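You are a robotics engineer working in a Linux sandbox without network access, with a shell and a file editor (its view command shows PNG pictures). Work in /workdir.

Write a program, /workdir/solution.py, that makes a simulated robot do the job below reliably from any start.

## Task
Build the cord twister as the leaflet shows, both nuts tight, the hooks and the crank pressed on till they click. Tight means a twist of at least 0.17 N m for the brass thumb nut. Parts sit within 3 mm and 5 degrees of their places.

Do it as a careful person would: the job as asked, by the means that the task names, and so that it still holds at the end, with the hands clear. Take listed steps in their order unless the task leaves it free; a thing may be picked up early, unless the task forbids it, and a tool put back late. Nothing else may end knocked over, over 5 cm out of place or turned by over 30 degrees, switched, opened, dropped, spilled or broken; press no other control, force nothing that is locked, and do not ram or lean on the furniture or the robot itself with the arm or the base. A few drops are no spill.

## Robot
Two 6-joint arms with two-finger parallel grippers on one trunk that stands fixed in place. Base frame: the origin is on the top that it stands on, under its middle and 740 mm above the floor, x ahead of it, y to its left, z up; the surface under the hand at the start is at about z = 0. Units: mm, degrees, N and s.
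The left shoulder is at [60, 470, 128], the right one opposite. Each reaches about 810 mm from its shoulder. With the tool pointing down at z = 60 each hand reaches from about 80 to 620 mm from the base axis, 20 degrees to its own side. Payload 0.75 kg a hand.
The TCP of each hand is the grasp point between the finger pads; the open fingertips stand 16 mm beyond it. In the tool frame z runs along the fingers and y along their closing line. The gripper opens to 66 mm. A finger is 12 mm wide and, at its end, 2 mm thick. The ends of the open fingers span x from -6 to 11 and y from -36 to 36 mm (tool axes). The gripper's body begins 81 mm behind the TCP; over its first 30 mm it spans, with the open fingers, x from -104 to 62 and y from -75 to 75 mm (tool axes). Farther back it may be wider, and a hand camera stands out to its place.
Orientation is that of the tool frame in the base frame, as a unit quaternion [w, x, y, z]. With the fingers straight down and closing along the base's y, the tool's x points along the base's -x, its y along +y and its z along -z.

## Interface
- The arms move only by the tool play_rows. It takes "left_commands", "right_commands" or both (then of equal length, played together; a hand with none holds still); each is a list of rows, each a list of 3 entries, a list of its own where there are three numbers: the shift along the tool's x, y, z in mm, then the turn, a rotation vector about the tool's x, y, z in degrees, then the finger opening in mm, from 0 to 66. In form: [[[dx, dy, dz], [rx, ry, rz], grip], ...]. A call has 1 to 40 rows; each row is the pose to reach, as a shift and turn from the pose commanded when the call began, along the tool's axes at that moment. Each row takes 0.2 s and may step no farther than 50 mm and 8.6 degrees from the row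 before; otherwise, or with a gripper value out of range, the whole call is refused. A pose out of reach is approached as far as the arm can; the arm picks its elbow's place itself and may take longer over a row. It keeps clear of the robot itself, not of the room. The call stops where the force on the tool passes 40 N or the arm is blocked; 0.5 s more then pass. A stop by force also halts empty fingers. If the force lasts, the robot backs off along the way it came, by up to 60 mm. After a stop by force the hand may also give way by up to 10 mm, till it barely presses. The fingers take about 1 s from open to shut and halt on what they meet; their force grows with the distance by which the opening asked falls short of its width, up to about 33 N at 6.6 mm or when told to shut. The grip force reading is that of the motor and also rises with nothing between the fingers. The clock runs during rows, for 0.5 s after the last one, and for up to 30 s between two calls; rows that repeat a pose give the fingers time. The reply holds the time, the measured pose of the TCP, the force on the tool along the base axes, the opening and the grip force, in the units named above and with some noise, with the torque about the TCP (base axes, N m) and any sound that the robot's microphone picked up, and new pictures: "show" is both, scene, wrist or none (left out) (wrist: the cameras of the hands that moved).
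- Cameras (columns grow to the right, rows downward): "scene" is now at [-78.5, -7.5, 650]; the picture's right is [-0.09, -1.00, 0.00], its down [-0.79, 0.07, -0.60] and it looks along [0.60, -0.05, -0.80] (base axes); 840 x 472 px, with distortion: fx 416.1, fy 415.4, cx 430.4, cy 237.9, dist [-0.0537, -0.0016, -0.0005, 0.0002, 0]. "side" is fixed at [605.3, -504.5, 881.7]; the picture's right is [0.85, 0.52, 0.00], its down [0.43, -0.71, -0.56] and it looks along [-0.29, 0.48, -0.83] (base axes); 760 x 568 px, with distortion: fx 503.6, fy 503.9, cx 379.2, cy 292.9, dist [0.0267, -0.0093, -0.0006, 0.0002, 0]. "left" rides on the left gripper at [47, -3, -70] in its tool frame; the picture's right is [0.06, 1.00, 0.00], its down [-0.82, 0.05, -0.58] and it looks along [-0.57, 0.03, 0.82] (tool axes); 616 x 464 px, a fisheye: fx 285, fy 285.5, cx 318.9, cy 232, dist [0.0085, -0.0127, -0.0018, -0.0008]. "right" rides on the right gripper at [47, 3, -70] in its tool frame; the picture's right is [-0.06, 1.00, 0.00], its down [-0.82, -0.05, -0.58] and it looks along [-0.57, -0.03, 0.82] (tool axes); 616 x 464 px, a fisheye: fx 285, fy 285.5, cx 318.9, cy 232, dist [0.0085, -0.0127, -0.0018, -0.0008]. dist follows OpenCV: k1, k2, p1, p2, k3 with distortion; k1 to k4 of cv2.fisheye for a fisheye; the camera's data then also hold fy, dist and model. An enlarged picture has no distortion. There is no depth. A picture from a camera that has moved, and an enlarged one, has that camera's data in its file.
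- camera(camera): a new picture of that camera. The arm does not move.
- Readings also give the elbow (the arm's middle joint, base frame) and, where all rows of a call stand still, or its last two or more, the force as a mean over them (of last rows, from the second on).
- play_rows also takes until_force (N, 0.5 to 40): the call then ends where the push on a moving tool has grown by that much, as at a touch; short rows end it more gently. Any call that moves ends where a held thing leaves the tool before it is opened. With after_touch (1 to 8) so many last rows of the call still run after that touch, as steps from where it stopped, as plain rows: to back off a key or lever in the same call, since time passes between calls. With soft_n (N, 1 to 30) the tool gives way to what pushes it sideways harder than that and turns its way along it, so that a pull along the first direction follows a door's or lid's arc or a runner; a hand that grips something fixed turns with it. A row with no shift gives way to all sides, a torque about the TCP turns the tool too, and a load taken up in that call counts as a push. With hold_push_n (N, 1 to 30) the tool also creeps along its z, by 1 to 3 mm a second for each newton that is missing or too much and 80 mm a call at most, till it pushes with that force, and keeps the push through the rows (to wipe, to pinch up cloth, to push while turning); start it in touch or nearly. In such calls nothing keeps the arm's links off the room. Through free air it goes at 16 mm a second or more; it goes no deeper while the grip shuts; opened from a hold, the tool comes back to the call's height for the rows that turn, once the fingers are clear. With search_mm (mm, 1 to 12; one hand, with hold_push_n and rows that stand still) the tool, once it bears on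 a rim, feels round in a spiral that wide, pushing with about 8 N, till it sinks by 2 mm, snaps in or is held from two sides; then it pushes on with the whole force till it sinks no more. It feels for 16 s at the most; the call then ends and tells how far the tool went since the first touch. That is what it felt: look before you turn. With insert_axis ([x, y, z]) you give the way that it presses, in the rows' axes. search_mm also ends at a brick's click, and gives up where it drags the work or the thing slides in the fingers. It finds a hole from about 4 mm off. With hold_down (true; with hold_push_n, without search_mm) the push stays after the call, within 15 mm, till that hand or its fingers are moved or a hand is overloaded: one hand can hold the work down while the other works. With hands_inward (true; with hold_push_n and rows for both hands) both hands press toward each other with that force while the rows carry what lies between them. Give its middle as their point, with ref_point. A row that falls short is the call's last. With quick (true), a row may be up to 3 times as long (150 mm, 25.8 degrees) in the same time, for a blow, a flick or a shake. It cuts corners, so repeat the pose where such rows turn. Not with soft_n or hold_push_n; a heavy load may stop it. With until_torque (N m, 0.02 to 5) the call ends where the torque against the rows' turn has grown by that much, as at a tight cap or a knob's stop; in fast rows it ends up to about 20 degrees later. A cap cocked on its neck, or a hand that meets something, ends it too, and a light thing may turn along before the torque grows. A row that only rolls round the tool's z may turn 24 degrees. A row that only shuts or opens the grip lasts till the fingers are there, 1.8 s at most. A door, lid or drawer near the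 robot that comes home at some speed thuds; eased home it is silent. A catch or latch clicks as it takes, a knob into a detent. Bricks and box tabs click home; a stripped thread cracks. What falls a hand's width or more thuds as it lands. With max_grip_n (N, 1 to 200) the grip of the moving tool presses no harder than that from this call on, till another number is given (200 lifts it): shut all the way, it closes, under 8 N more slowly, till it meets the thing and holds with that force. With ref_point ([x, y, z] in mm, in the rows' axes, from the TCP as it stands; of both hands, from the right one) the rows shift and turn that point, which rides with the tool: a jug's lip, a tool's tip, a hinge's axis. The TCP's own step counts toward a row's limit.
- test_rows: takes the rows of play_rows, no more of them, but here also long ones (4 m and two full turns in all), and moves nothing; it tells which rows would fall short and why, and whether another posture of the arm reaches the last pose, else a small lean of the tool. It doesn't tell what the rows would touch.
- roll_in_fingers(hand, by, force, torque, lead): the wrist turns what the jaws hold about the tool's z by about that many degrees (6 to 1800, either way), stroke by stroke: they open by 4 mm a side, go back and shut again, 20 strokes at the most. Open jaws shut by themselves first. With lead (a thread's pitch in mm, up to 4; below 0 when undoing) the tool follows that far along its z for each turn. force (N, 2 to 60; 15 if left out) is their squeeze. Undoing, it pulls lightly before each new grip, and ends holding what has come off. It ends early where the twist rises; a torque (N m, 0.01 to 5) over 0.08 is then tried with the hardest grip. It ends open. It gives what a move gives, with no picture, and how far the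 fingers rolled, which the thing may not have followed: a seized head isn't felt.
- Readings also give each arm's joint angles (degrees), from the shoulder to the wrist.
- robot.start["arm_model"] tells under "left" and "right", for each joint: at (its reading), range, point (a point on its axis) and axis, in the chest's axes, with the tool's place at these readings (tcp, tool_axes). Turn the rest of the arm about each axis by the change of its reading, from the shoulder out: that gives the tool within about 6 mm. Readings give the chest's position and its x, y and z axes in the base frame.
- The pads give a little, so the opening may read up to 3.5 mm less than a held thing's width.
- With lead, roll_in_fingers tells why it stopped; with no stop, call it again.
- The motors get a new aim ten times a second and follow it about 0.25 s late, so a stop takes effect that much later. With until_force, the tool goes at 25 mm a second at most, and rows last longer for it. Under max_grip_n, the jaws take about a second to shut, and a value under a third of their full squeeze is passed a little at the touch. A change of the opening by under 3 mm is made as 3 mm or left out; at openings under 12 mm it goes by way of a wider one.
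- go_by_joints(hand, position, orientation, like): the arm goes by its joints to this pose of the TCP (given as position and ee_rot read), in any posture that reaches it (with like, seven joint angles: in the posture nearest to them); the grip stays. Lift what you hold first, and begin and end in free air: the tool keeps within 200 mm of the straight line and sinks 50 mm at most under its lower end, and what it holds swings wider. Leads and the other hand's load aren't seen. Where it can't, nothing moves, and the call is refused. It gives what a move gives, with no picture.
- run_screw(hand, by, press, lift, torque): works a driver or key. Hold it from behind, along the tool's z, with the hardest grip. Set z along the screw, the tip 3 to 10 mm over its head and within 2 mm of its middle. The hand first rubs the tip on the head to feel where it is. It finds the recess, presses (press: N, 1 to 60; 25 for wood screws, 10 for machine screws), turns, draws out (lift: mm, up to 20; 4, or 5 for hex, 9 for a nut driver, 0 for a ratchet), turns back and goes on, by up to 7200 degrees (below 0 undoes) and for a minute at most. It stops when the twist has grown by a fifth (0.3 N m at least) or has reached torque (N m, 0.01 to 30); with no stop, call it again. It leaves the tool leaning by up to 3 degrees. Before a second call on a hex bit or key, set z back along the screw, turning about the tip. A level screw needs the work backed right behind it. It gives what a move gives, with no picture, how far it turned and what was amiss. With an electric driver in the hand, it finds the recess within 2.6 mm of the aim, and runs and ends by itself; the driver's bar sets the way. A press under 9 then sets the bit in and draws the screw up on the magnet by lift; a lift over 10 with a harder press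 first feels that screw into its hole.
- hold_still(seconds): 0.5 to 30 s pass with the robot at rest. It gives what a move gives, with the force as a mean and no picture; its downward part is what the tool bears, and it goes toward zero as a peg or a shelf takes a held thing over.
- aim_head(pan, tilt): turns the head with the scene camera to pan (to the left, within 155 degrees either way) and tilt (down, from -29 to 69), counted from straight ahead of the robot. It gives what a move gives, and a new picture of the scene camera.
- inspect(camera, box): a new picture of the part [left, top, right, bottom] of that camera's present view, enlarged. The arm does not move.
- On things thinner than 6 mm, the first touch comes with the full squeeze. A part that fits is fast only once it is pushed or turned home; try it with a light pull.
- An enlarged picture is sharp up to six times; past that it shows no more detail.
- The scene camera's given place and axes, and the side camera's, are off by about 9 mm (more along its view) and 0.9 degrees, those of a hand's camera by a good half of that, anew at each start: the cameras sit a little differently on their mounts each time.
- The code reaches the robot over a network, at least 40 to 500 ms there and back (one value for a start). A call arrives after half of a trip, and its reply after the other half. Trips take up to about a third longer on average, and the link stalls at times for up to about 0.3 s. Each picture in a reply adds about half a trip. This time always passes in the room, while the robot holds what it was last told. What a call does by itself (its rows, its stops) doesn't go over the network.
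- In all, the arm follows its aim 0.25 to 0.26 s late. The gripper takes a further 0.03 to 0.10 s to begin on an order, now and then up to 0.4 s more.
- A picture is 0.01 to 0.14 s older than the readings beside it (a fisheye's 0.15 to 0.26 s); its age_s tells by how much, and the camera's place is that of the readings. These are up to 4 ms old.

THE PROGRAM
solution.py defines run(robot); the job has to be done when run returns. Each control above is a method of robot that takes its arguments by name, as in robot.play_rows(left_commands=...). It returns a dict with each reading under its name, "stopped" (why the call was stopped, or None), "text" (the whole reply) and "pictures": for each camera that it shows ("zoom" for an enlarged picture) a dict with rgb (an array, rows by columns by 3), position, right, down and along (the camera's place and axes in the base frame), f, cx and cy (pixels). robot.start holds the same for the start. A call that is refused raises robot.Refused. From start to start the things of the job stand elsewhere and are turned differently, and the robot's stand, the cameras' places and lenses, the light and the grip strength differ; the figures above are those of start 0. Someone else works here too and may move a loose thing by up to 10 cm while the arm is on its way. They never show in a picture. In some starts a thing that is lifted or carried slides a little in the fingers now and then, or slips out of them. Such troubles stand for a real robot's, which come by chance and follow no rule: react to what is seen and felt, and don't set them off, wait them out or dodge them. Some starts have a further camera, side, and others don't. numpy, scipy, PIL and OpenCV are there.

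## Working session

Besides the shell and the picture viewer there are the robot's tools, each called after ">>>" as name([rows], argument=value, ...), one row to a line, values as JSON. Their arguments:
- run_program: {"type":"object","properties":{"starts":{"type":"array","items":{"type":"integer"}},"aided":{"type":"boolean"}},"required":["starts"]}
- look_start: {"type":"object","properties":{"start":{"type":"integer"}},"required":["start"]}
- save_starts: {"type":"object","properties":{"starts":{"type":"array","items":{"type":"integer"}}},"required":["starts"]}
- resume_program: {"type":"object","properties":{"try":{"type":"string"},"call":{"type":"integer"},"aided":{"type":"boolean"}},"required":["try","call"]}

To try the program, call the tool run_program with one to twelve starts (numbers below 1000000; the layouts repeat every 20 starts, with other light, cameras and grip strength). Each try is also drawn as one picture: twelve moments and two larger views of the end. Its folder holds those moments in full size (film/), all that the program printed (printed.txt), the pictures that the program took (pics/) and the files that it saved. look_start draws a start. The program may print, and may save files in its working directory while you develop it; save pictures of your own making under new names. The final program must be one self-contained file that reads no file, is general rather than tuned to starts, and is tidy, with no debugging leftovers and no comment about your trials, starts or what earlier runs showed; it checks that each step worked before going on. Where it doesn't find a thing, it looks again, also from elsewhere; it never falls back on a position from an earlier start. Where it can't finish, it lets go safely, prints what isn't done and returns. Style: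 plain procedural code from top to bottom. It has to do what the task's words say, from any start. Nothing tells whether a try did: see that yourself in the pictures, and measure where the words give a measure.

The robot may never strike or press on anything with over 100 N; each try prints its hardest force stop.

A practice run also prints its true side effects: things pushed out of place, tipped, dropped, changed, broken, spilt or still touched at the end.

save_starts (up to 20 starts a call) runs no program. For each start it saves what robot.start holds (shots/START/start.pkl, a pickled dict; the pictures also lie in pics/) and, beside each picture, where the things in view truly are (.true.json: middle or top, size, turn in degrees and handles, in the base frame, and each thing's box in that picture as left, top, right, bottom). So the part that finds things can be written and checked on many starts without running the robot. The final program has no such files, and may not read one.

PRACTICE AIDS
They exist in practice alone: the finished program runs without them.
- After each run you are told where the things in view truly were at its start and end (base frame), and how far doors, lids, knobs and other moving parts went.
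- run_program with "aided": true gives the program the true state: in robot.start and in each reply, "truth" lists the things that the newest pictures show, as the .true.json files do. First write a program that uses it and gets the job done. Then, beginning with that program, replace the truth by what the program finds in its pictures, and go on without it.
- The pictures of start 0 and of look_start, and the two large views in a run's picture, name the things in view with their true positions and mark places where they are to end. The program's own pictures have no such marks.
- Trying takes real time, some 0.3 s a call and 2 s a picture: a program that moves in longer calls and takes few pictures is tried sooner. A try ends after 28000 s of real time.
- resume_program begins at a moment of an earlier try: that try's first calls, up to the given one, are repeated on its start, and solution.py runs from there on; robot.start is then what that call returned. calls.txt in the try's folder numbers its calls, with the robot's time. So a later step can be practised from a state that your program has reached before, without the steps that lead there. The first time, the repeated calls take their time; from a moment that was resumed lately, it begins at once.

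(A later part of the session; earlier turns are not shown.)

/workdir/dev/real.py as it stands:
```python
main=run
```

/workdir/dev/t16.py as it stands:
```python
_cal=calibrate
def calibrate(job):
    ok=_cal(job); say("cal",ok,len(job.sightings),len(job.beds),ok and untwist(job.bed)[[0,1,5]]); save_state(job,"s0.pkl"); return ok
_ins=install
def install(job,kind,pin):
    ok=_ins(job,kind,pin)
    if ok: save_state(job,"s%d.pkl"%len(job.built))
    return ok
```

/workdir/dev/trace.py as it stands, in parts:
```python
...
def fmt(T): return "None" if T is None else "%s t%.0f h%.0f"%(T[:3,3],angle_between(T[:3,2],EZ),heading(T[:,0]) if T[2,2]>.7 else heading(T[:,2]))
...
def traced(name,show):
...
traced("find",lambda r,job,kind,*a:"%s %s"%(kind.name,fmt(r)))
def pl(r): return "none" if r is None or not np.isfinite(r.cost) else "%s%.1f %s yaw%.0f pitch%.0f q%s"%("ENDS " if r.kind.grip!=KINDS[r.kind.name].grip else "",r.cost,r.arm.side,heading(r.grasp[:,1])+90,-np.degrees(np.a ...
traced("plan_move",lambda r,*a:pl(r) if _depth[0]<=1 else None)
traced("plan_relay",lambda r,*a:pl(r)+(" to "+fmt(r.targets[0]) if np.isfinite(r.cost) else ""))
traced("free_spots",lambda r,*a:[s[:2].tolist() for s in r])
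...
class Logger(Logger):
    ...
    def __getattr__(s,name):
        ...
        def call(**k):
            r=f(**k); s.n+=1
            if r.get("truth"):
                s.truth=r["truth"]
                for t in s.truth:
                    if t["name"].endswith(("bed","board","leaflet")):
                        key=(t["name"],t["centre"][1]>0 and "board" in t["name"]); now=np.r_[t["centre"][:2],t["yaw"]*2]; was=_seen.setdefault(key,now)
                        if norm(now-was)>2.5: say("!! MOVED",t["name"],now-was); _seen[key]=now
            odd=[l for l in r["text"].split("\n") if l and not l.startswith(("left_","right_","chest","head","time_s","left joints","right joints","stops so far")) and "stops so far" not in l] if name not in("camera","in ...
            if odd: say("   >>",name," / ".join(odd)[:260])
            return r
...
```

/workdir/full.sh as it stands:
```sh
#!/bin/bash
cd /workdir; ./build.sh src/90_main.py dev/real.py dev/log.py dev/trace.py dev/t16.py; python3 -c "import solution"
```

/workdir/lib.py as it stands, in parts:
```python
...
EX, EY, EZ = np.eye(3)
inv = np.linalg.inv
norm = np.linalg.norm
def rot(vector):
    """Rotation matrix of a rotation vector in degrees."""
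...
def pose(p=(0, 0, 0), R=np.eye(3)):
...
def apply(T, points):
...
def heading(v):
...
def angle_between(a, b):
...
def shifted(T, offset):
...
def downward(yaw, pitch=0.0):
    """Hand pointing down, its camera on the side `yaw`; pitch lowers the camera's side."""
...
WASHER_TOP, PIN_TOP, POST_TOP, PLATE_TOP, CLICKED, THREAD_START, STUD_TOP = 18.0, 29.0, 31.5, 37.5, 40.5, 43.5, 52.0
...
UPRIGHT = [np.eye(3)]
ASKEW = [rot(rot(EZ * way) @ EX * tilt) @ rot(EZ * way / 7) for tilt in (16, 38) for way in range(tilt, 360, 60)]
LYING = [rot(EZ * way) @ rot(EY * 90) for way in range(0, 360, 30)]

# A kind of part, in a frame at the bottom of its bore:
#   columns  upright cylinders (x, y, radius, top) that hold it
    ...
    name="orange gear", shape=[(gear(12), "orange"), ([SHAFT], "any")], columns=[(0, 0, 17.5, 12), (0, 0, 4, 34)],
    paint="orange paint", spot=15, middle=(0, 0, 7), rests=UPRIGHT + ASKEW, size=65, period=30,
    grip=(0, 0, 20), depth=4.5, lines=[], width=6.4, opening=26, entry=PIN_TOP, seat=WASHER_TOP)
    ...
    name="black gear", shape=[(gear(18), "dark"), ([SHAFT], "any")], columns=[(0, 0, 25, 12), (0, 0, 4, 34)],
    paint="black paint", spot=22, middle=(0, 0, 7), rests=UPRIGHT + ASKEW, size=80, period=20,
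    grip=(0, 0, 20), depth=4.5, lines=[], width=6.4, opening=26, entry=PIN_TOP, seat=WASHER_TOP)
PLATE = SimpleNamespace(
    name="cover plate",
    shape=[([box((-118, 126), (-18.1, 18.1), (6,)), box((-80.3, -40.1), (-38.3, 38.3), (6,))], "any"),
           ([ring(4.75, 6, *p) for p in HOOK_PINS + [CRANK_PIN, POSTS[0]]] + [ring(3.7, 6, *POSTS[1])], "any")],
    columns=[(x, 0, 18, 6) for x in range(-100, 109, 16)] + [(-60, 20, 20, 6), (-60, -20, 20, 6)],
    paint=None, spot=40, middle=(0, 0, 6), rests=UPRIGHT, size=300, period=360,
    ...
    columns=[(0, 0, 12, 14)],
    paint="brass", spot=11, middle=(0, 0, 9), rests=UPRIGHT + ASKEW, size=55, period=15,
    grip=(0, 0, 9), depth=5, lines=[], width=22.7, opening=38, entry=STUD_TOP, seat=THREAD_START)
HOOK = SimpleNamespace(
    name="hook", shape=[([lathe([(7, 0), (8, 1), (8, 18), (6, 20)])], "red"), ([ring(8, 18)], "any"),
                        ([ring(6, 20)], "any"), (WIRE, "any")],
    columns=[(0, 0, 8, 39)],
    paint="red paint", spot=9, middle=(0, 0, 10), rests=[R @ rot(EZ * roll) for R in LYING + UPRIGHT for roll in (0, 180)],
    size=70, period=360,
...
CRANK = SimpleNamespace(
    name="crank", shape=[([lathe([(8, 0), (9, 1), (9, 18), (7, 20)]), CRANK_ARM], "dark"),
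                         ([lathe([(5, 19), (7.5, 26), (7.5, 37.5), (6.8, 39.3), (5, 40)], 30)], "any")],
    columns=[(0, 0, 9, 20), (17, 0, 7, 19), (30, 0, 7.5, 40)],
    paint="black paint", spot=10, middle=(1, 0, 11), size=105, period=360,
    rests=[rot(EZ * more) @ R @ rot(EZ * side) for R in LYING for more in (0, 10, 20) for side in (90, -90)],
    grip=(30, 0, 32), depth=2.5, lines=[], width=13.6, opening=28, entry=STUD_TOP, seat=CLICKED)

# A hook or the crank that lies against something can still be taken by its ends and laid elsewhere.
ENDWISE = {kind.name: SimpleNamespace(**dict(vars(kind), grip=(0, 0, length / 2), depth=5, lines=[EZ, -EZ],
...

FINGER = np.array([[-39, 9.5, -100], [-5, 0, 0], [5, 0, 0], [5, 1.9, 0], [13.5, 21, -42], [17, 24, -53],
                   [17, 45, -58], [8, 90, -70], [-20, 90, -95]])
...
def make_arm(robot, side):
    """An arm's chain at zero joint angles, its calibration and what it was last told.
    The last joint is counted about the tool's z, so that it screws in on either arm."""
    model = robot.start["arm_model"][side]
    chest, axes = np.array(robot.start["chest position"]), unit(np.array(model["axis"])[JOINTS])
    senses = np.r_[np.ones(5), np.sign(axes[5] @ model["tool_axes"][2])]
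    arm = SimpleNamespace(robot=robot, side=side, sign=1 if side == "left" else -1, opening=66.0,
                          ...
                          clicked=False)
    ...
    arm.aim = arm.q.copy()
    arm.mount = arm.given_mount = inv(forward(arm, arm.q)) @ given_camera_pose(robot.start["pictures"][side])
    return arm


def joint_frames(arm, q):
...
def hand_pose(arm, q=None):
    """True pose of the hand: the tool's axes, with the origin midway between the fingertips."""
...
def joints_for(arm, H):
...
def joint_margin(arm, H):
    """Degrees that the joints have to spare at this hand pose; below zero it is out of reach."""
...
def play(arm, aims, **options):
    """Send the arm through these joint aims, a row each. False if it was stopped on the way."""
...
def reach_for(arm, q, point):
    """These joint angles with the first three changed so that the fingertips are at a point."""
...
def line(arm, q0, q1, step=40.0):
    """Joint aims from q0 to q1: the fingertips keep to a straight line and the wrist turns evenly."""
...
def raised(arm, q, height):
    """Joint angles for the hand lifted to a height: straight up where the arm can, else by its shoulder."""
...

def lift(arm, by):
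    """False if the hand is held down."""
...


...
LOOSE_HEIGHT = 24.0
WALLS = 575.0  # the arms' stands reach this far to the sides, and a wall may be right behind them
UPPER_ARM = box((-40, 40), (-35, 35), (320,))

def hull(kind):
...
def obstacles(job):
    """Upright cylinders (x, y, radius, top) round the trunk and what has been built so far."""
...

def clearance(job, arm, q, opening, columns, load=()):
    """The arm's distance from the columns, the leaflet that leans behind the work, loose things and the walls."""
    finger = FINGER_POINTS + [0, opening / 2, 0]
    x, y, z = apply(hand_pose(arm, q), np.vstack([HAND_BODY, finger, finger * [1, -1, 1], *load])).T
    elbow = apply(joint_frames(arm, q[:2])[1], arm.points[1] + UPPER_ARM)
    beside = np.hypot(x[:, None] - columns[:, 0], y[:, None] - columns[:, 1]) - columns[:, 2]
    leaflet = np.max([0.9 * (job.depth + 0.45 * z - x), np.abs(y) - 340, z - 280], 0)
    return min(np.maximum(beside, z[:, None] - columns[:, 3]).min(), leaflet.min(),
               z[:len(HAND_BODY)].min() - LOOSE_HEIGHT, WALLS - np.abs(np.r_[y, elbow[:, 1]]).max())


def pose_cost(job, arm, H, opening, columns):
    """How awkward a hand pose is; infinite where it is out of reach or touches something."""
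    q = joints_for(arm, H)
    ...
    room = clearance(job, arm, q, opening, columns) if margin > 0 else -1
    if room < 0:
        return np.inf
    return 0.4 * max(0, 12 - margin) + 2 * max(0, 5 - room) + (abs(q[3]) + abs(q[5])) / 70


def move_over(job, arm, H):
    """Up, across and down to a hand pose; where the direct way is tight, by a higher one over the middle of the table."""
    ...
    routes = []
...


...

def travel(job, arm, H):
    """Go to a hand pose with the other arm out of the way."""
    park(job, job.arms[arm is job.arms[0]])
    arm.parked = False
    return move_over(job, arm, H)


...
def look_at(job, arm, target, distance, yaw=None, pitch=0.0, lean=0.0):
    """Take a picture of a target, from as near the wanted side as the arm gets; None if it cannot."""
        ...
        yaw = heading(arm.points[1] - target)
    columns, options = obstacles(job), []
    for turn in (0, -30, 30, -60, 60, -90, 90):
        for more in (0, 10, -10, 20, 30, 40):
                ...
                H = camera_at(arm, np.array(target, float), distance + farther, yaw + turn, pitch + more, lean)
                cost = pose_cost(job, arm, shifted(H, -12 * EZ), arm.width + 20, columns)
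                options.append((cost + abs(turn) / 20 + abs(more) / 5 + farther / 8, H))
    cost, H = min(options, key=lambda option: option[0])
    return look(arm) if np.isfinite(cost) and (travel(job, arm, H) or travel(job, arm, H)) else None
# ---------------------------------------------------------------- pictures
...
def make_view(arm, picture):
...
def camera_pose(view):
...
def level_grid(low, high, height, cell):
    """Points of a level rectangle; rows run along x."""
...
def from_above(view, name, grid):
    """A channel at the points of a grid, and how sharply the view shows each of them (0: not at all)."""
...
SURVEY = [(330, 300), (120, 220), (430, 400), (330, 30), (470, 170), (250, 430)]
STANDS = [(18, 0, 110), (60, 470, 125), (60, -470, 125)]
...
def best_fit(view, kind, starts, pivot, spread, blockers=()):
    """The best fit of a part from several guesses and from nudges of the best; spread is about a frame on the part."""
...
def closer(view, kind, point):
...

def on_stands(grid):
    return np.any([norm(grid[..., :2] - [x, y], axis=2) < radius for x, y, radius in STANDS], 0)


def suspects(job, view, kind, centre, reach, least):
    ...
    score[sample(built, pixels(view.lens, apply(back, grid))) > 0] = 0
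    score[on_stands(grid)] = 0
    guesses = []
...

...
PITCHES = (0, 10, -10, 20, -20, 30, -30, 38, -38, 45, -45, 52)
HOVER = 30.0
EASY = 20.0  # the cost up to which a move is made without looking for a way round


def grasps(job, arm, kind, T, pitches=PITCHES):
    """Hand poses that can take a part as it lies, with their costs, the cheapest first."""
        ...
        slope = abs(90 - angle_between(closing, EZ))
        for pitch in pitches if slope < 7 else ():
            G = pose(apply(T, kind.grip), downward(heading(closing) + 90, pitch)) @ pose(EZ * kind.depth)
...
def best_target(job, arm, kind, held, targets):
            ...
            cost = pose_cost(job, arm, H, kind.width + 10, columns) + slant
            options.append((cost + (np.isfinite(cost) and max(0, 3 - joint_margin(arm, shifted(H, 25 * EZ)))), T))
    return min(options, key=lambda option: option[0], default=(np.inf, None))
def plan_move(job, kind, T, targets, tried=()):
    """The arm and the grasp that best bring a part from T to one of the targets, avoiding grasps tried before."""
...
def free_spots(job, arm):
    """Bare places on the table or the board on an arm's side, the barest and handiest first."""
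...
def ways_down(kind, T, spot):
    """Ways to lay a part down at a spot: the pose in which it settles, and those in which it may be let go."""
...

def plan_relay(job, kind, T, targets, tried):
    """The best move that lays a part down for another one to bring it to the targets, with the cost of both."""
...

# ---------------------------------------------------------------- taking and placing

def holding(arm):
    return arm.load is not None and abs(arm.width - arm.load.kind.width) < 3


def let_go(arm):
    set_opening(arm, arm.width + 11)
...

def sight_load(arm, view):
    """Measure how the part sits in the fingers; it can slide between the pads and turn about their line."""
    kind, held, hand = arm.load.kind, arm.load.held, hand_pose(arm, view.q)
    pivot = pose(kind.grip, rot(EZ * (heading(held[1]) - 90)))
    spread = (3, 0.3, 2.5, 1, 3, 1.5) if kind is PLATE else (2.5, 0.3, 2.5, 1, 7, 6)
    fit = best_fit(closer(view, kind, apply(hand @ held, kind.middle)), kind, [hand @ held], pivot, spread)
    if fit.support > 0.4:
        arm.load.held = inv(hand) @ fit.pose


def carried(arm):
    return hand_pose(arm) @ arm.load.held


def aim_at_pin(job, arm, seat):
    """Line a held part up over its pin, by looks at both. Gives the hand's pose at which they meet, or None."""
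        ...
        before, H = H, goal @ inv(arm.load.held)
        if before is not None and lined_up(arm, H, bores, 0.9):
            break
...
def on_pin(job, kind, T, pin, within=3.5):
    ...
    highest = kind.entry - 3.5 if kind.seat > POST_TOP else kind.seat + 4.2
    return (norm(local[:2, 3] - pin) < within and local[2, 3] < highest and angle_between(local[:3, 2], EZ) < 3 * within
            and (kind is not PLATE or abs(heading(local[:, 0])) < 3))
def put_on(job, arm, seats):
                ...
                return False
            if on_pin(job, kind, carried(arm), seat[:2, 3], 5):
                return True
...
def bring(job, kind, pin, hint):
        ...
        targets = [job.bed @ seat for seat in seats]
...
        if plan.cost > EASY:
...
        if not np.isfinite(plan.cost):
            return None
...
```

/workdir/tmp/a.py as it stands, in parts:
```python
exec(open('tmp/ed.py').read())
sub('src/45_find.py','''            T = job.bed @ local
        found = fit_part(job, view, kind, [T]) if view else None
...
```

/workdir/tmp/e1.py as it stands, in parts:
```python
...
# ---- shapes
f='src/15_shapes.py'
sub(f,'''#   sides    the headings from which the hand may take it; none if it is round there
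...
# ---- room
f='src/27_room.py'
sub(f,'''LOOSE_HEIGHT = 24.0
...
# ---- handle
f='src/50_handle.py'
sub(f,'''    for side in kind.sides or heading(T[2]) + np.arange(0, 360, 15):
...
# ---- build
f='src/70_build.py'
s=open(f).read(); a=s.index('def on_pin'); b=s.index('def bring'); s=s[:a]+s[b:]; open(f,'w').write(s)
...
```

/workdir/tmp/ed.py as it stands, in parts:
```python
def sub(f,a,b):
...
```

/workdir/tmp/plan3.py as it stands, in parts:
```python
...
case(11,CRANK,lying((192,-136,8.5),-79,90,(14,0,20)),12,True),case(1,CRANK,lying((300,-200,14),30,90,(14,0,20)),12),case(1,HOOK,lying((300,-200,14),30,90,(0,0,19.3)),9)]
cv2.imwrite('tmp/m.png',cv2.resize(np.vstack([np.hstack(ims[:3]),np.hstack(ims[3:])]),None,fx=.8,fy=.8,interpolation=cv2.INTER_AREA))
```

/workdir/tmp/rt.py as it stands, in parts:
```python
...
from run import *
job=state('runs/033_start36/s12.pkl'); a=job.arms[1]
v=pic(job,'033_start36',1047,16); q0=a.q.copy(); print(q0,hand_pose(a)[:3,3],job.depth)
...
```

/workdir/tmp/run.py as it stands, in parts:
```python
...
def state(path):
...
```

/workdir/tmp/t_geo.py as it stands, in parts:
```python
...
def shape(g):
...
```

```bash
cd /workdir && sed -n '/^\[932 /,/STATE s11/p' runs/033_start32/trace.txt | cut -c1-140; grep -B2 "press 10 \[311.8" runs/033_start32/trace.txt | cut -c1-140; cat > tmp/e2.py <<'E'
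exec(open('tmp/ed.py').read())
f='src/15_shapes.py'
sub(f,'''LYING = [rot(EZ * way) @ rot(EY * 90) for way in range(0, 360, 30)]
''','''LYING = [rot(EZ * way) @ rot(EY * 90) for way in range(0, 360, 30)]
TOPPLED = LYING + [R @ rot(EY * 35) for R in LYING]
''')
sub(f,'spot=15, middle=(0, 0, 7), rests=UPRIGHT + ASKEW,','spot=15, middle=(0, 0, 7), rests=UPRIGHT + ASKEW + TOPPLED,')
sub(f,'spot=22, middle=(0, 0, 7), rests=UPRIGHT + ASKEW,','spot=22, middle=(0, 0, 7), rests=UPRIGHT + ASKEW + TOPPLED,')
sub(f,'middle=(0, 0, 9), rests=UPRIGHT + ASKEW,','middle=(0, 0, 9), rests=UPRIGHT + ASKEW + LYING,')
sub(f,'''    rests=[rot(EZ * more) @ R @ rot(EZ * side) for R in LYING for more in (0, 10, 20) for side in (90, -90)],
''','''    rests=[rot(EZ * way) @ rot(turn) for turn, step in ((90 * EX, 10), (-90 * EX, 10), (20 * EY, 20), (215 * EY, 20))
           for way in range(0, 360, step)],
''')
s=open(f).read(); a=s.index('# A hook or the crank that'); b=s.index('FINGER = np')
s=s[:a]+'''# Other holds (grip, depth, lines, width) by which a part that lies against something can be laid elsewhere.
SPARE_HOLDS = {HOOK.name: [((0, 0, 19.3), 5, [EZ, -EZ], 38), ((0, 0, 32.5), 4, [EY, -EY], 10.5), ((0, 0, 32.5), 4, [EX, -EX], 1.5)],
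               CRANK.name: [((0, 0, 10), 5, [EZ, -EZ], 19), ((0, 0, 5.5), 3, [], 16.6)]}

'''+s[b:]; open(f,'w').write(s)

f='src/27_room.py'
sub(f,'''WALLS = 575.0  # the arms' stands reach this far to the sides, and a wall may be right behind them
''','''TRAVEL_HEIGHT = 135.0
WALL = -575.0  # the right arm's stand reaches this far, and the wall may be just behind it
''')
sub(f,'''def clearance(job, arm, q, opening, columns, load=()):
    """The arm's distance from the columns, the leaflet that leans behind the work, loose things and the walls."""''',
'''def elbow_room(arm, q):
    return apply(joint_frames(arm, q[:2])[1], arm.points[1] + UPPER_ARM)[:, 1].min() - WALL


def clearance(job, arm, q, opening, columns, load=()):
    """The arm's distance from the columns, the leaflet that leans behind the work, loose things and the wall."""''')
sub(f,'''    elbow = apply(joint_frames(arm, q[:2])[1], arm.points[1] + UPPER_ARM)
''','')
sub(f,'WALLS - np.abs(np.r_[y, elbow[:, 1]]).max())','y.min() - WALL, elbow_room(arm, q))')
sub(f,'''infinite where it is out of reach or touches something."""''','''infinite where it is out of reach, touches something or leaves no way up."""''')
sub(f,'''    if room < 0:
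        return np.inf''','''    if room < 0 or elbow_room(arm, q) < 140 and elbow_room(arm, raised(arm, q, TRAVEL_HEIGHT)) < 0:
        return np.inf''')
s=open(f).read(); a=s.index('def move_over'); b=s.index('def travel')
s=s[:a]+'''def route(job, arm, H, extra, near, far):
    """Joint aims up, across between two depths and down to a hand pose, after the room that they leave."""
    columns, goal = obstacles(job), joints_for(arm, H)
    load = [] if arm.load is None else [apply(arm.load.held, p) for p in hull(arm.load.kind)]
    hang = max([0] + [-(p @ H[2, :3]).min() for p in load])
    height = max(STUD_TOP, columns[1:, 3].max(initial=0)) + hang + 28 + extra
    ends = [raised(arm, q, height) for q in (arm.aim, goal)]
    drawn = [reach_for(arm, q, np.clip(hand_pose(arm, q)[:3, 3], [near, -900, 0], [far, 900, 900])) for q in ends]
    stops = [arm.aim, ends[0], *drawn, ends[1], goal]
    legs = [line(arm, a, b) if np.abs(a - b).max() > 0.01 else [] for a, b in zip(stops, stops[1:])]
    return min([12] + [clearance(job, arm, q, arm.width, columns, load) for q in sum(legs[1:4], [])]), sum(legs, [])


def move_over(job, arm, H):
    """Go to a hand pose; where the direct way is tight or blocked, by a higher one over the middle of the table."""
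    ways, loaded = [(0, 0, 900), (45, 0, 900), (0, 330, 390), (45, 330, 390), (100, 300, 300)], holding(arm)
    for _ in range(2):
        routes = []
        while len(routes) < len(ways) and all(room < 12 for room, _ in routes):
            routes.append(route(job, arm, H, *ways[len(routes)]))
        best = np.argmax([room for room, _ in routes])
        if play(arm, routes[best][1]):
            return True
        if loaded and not holding(arm):
            break
        del ways[best]
    return False


def park(job, arm):
    arm.parked = arm.parked or move_over(job, arm, pose((290, arm.sign * 450, 200), downward(180)))
    return arm.parked


'''+s[b:]; open(f,'w').write(s)
sub(f,'''    park(job, job.arms[arm is job.arms[0]])
    arm.parked = False
    return move_over(job, arm, H)''','''    arm.parked = False
    return park(job, job.arms[arm is job.arms[0]]) and move_over(job, arm, H)''')
sub(f,'''    columns, options = obstacles(job), []
    for turn in (0, -30''','''    columns, options = obstacles(job) + [0, 0, 20, 8], []
    for turn in (0, -30''')
sub(f,'''cost = pose_cost(job, arm, shifted(H, -12 * EZ), arm.width + 20, columns)''','''cost = pose_cost(job, arm, shifted(H, -12 * EZ), arm.width, columns)''')
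sub(f,'''and (travel(job, arm, H) or travel(job, arm, H)) else None''','''and travel(job, arm, H) else None''')

f='src/50_handle.py'
sub(f,'''def holding(arm):
    return arm.load is not None and abs(arm.width - arm.load.kind.width) < 3


''','')
sub('src/25_moves.py','''def lift(arm, by):''','''def holding(arm):
    return arm.load is not None and abs(arm.width - arm.load.kind.width) < 3


def lift(arm, by):''')
sub(f,'''EASY = 20.0  # the cost up to which a move is made without looking for a way round
''','')
sub(f,'for pitch in pitches if slope < 7 else ():','for pitch in PITCHES if slope < (25 if kind.lines else 7) else ():')
sub(f,'def grasps(job, arm, kind, T, pitches=PITCHES):','def grasps(job, arm, kind, T):')
s=open(f).read(); a=s.index('def plan_relay'); b=s.index('# ---------------------------------------------------------------- taking')
s=s[:a]+'''def plan_way(job, kind, T, targets, tried):
    """The move straight to the targets if that is easy; else perhaps one that lays the part down for an easier one."""
    best, easy = plan_move(job, kind, T, targets, tried), 60 if kind is PLATE else 20 if kind.seat == CLICKED else 10
    holds = [kind] + [SimpleNamespace(**dict(vars(kind), grip=grip, depth=depth, lines=lines, width=width, opening=width + 13))
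                      for grip, depth, lines, width in SPARE_HOLDS.get(kind.name, ())]
    for spot in free_spots(job, job.arms[int(T[1, 3] < 0)]) if best.cost > easy else ():
        for settled, rests in ways_down(kind, T, spot):
            onward = plan_move(job, kind, settled, targets).cost + angle_between(settled[:3, 2], rests[0][:3, 2]) / 3
            for rank, hold in enumerate(holds if onward < best.cost else ()):
                plan = plan_move(job, hold, T, rests, tried)
                plan.cost += onward + 3 + 3 * rank
                best = min(best, plan, key=lambda option: option.cost)
        if best.targets is not targets and best.cost < easy + 8:
            break
    return best


'''+s[b:]; open(f,'w').write(s)
s=open(f).read(); a=s.index('def sight_load'); b=s.index('def carried')
s=s[:a]+'''def sight_load(arm, view):
    """Measure how the part sits in the fingers; it can slide between the pads and turn about their line.
    A hook and the crank are seen end on, which tells nothing of their place along their axis."""
    kind, held, hand = arm.load.kind, arm.load.held, hand_pose(arm, view.q)
    view = closer(view, kind, apply(hand @ held, kind.middle))
    pivot = pose(kind.grip, rot(EZ * (heading(held[1]) - 90)))
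    spread = (3, 0.3, 2.5, 1, 3, 1.5) if kind is PLATE else (2.5, 0.3, 0.03 if kind.seat == CLICKED else 2.5, 1, 7, 6)
    for turns, least in (([0], 0.6), (range(-60, 61, 15), 0.4)):
        fit = best_fit(view, kind, [hand @ held @ pivot @ pose(R=rot(EY * turn)) @ inv(pivot) for turn in turns], pivot, spread)
        if fit.support > least:
            arm.load.held = inv(hand) @ fit.pose
            break


'''+s[b:]; open(f,'w').write(s)
sub(f,'''        if before is not None and lined_up''','''        if angle_between(H[:3, 2], hand_pose(arm)[:3, 2]) > 12:
            return None
        if before is not None and lined_up''')
sub(f,'< 3 * within','< 12'); sub(f,'seat[:2, 3], 5):','seat[:2, 3], 8):')
sub(f,'max(0, 3 - joint_margin(arm, shifted(H, 25 * EZ)))','0.7 * max(0, 8 - joint_margin(arm, shifted(H, HOVER * EZ)))')

f='src/70_build.py'
sub(f,'''        plan = plan_move(job, kind, T, targets, tried)
        if plan.cost > EASY:
            plan = min(plan, plan_relay(job, kind, T, targets, tried), key=lambda option: option.cost)
''','''        plan = plan_way(job, kind, T, targets, tried)
''')
f='src/45_find.py'
sub(f,'score[on_stands(grid)] = 0','score[off_table(grid)] = 0')
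sub(f,'''def on_stands(grid):
    return np.any([norm(grid[..., :2] - [x, y], axis=2) < radius for x, y, radius in STANDS], 0)''',
'''def off_table(grid):
    return np.any([grid[..., 1] < WALL + 25] + [norm(grid[..., :2] - [x, y], axis=2) < radius for x, y, radius in STANDS], 0)''')
sub('src/50_handle.py','on_stands(grid)','off_table(grid)')
f='dev/trace.py'
sub(f,'''traced("plan_move",lambda r,*a:pl(r) if _depth[0]<=1 else None)\n''','')
sub(f,'''traced("plan_relay",lambda r,*a:pl(r)+(" to "+fmt(r.targets[0]) if np.isfinite(r.cost) else ""))''','''traced("plan_way",lambda r,job,kind,T,targets,tried:pl(r)+(" RELAY to "+fmt(r.targets[0]) if r.targets is not targets else ""))''')
sub(f,'''"ENDS " if r.kind.grip''','''"HOLD%g "%r.kind.width if r.kind.grip''')
sub(f,''' and "stops so far" not in l]''',''' and "so far" not in l]''')
E
python3 tmp/e2.py && ./full.sh && cat > tmp/cov.py <<'E'
import lib,sys
from run import *
job=state('runs/033_start36/s12.pkl'); job.depth=470
lens={a.side:pickle.load(open('shots/3/start.pkl','rb'))['pictures'][a.side] for a in job.arms}
def tr(job,arm,H): arm.q=joints_for(arm,H); return True
lib.travel=tr; lib.look=lambda arm:make_view(arm,lens[arm.side])
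grid=level_grid((40,-620),(600,620),13,4); rows=[]
for w in (16,40):
  for turn in (0,):
    first=np.zeros(grid.shape[:2],int); cnt=np.zeros(grid.shape[:2])
    for arm in job.arms:
        arm.width=w
        for k,(x,y) in enumerate(SURVEY):
            v=look_at(job,arm,(x,y*arm.sign,12),330,180+turn/2)
            if w==16: print(arm.side,x,y,v and (v.q.round(),camera_pose(v)[:3,3].round()))
            if v is None: continue
            m=cv2.erode((from_above(v,'any',grid)[1]>0.35).astype(np.uint8),np.ones((9,9)))>0
            m&=(abs(grid[...,:2]-[x,y*arm.sign])<260).all(2); cnt+=m
            first[m&(first==0)&(grid[...,1]*arm.sign>0)]=k+1
    a=np.array([(0,0,0),(0,200,0),(0,200,200),(0,120,255),(255,100,0),(255,0,255),(200,200,200)],np.uint8)[first]; b=np.repeat(np.clip(cnt*60,0,255).astype(np.uint8)[...,None],3,2)
    for im in (a,b):
        im[off_table(grid)]=(0,0,90); im[15::25]//=2; im[:,5::25]//=2
    rows.append(np.hstack([a[::-1,::-1],b[::-1,::-1]]))
cv2.imwrite('tmp/m.png',cv2.resize(np.vstack(rows),None,fx=1.6,fy=1.6,interpolation=0))
E
./py tmp/cov.py
```

```text
[932 4477]  fit_part hook s0.90 n120 [309.1  32.8  42.8] t0 h157 | err [-2.  -1.3  1.1] true t0 y-118.0
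[932 4477]  from_the_top right lean 0 [64. 49. 41.  0. 89. -4.]
[942 4503]  reach_round s0.93 n156 moved [0.1 0.1 0.4] grip-in-hand [-0.4  0.2 12.7] F[-0.5 -1.4 -3.2]
[944 4528]  press 10 [310.7  34.8  64.3] F[ 5.9 10.5 13. ] 
[945 4544]  press 16 [311.1  35.8  64.2] F[ 1.3  1.5 18.3] 
[946 4559]      >> play_rows heard: snap
[946 4559]  press 22 [311.3  36.1  63.3] F[-1.1 -4.1 24.3] 
[952 4584]     >> lag right [64. 52. 32.  0. 92. -1.] [ 0.1  1.3  2.4  0.1 -1.7 -0.2]
[953 4587]  fit_part hook s0.82 n122 [309.4  33.1  41.3] t0 h161 | err [-1.6 -0.9  0.6] true t0 y-112.0
[953 4587] press_home ==== True
[953 4587] STATE s11.pkl at call 953
[908 4330]  from_the_top right lean 0 [64. 49. 41.  0. 89. 13.]
[919 4365]  reach_round s0.71 n120 moved [-0.1 -0.1  0.1] grip-in-hand [-0.4  0.9 11.8] F[ 2.8  6.7 -1.4]
[921 4380]  press 10 [311.8  35.4  64.4] F[ 5.8 10.1 13.6] 
left 330 300 (array([ 30.,  -8.,  93.,   4.,  97., -31.]), array([273., 300., 337.]))
left 120 220 (array([ 75., -20., 104.,   4.,  97., -76.]), array([ 63., 220., 337.]))
left 430 400 (array([  8.,   3.,  80.,   4.,  98., -10.]), array([373., 400., 337.]))
left 330 30 (array([ 65.,  27.,  48.,  -5., 103., -64.]), array([217.,  30., 322.]))
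left 470 170 (array([ 34.,  39.,  25.,   4., 118., -35.]), array([413., 170., 337.]))
left 250 430 (array([  9., -31., 113.,   4., 100., -10.]), array([193., 430., 337.]))
right 330 300 (array([33., -8., 94., -1., 93., 29.]), array([ 273., -300.,  337.]))
right 120 220 (array([ 67.,  -9.,  96.,   5., 100.,  34.]), array([ 120., -220.,  342.]))
right 430 400 (array([11.,  3., 81., -1., 95.,  8.]), array([ 373., -400.,  337.]))
right 330 30 (array([ 67.,  27.,  48., -10., 100.,  61.]), array([217., -30., 322.]))
right 470 170 (array([ 37.,  40.,  24.,  -1., 115.,  33.]), array([ 413., -170.,  337.]))
right 250 430 (array([ 12., -31., 114.,  -1.,  96.,   8.]), array([ 193., -430.,  337.]))
```

View /workdir/tmp/m.png

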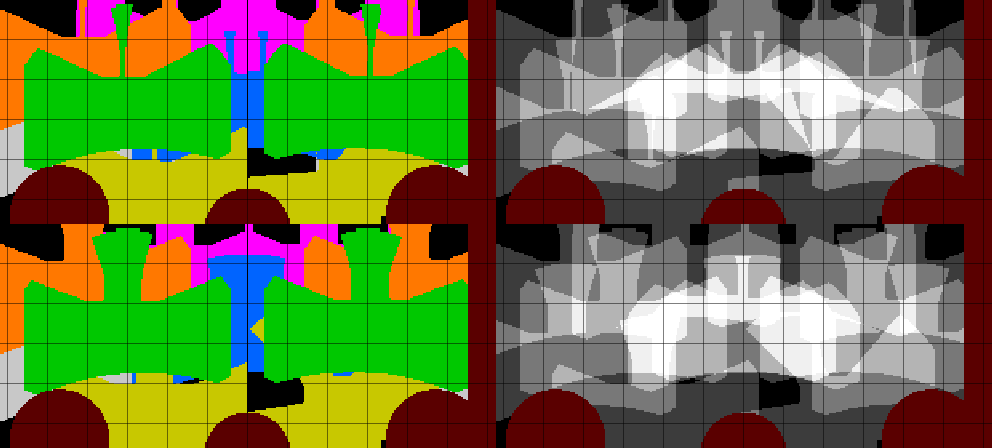

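```bash
cd /workdir && wc -l src/*.py && cat tmp/cov.py && cat full.sh build.sh
```

```text
    7 src/00_head.py
   82 src/10_geom.py
  131 src/15_shapes.py
  164 src/20_arm.py
   93 src/25_moves.py
  108 src/27_room.py
   36 src/30_cam.py
  183 src/35_track.py
   82 src/37_maps.py
  135 src/40_calib.py
  120 src/45_find.py
  215 src/50_handle.py
  131 src/60_fasten.py
   61 src/70_build.py
   29 src/90_main.py
 1577 total
import lib,sys
from run import *
job=state('runs/033_start36/s12.pkl'); job.depth=470
lens={a.side:pickle.load(open('shots/3/start.pkl','rb'))['pictures'][a.side] for a in job.arms}
def tr(job,arm,H): arm.q=joints_for(arm,H); return True
lib.travel=tr; lib.look=lambda arm:make_view(arm,lens[arm.side])
grid=level_grid((40,-620),(600,620),13,4); rows=[]
for w in (16,40):
  for turn in (0,):
    first=np.zeros(grid.shape[:2],int); cnt=np.zeros(grid.shape[:2])
    for arm in job.arms:
        arm.width=w
        for k,(x,y) in enumerate(SURVEY):
            v=look_at(job,arm,(x,y*arm.sign,12),330,180+turn/2)
            if w==16: print(arm.side,x,y,v and (v.q.round(),camera_pose(v)[:3,3].round()))
            if v is None: continue
            m=cv2.erode((from_above(v,'any',grid)[1]>0.35).astype(np.uint8),np.ones((9,9)))>0
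            m&=(abs(grid[...,:2]-[x,y*arm.sign])<260).all(2); cnt+=m
            first[m&(first==0)&(grid[...,1]*arm.sign>0)]=k+1
    a=np.array([(0,0,0),(0,200,0),(0,200,200),(0,120,255),(255,100,0),(255,0,255),(200,200,200)],np.uint8)[first]; b=np.repeat(np.clip(cnt*60,0,255).astype(np.uint8)[...,None],3,2)
    for im in (a,b):
        im[off_table(grid)]=(0,0,90); im[15::25]//=2; im[:,5::25]//=2
    rows.append(np.hstack([a[::-1,::-1],b[::-1,::-1]]))
cv2.imwrite('tmp/m.png',cv2.resize(np.vstack(rows),None,fx=1.6,fy=1.6,interpolation=0))
#!/bin/bash
cd /workdir; ./build.sh src/90_main.py dev/real.py dev/log.py dev/trace.py dev/t16.py; python3 -c "import solution"
#!/bin/bash
# build.sh [extra files]: library plus extra files -> solution.py
cd /workdir; cat src/[0-8]*.py > lib.py; cat lib.py "$@" > solution.py
```

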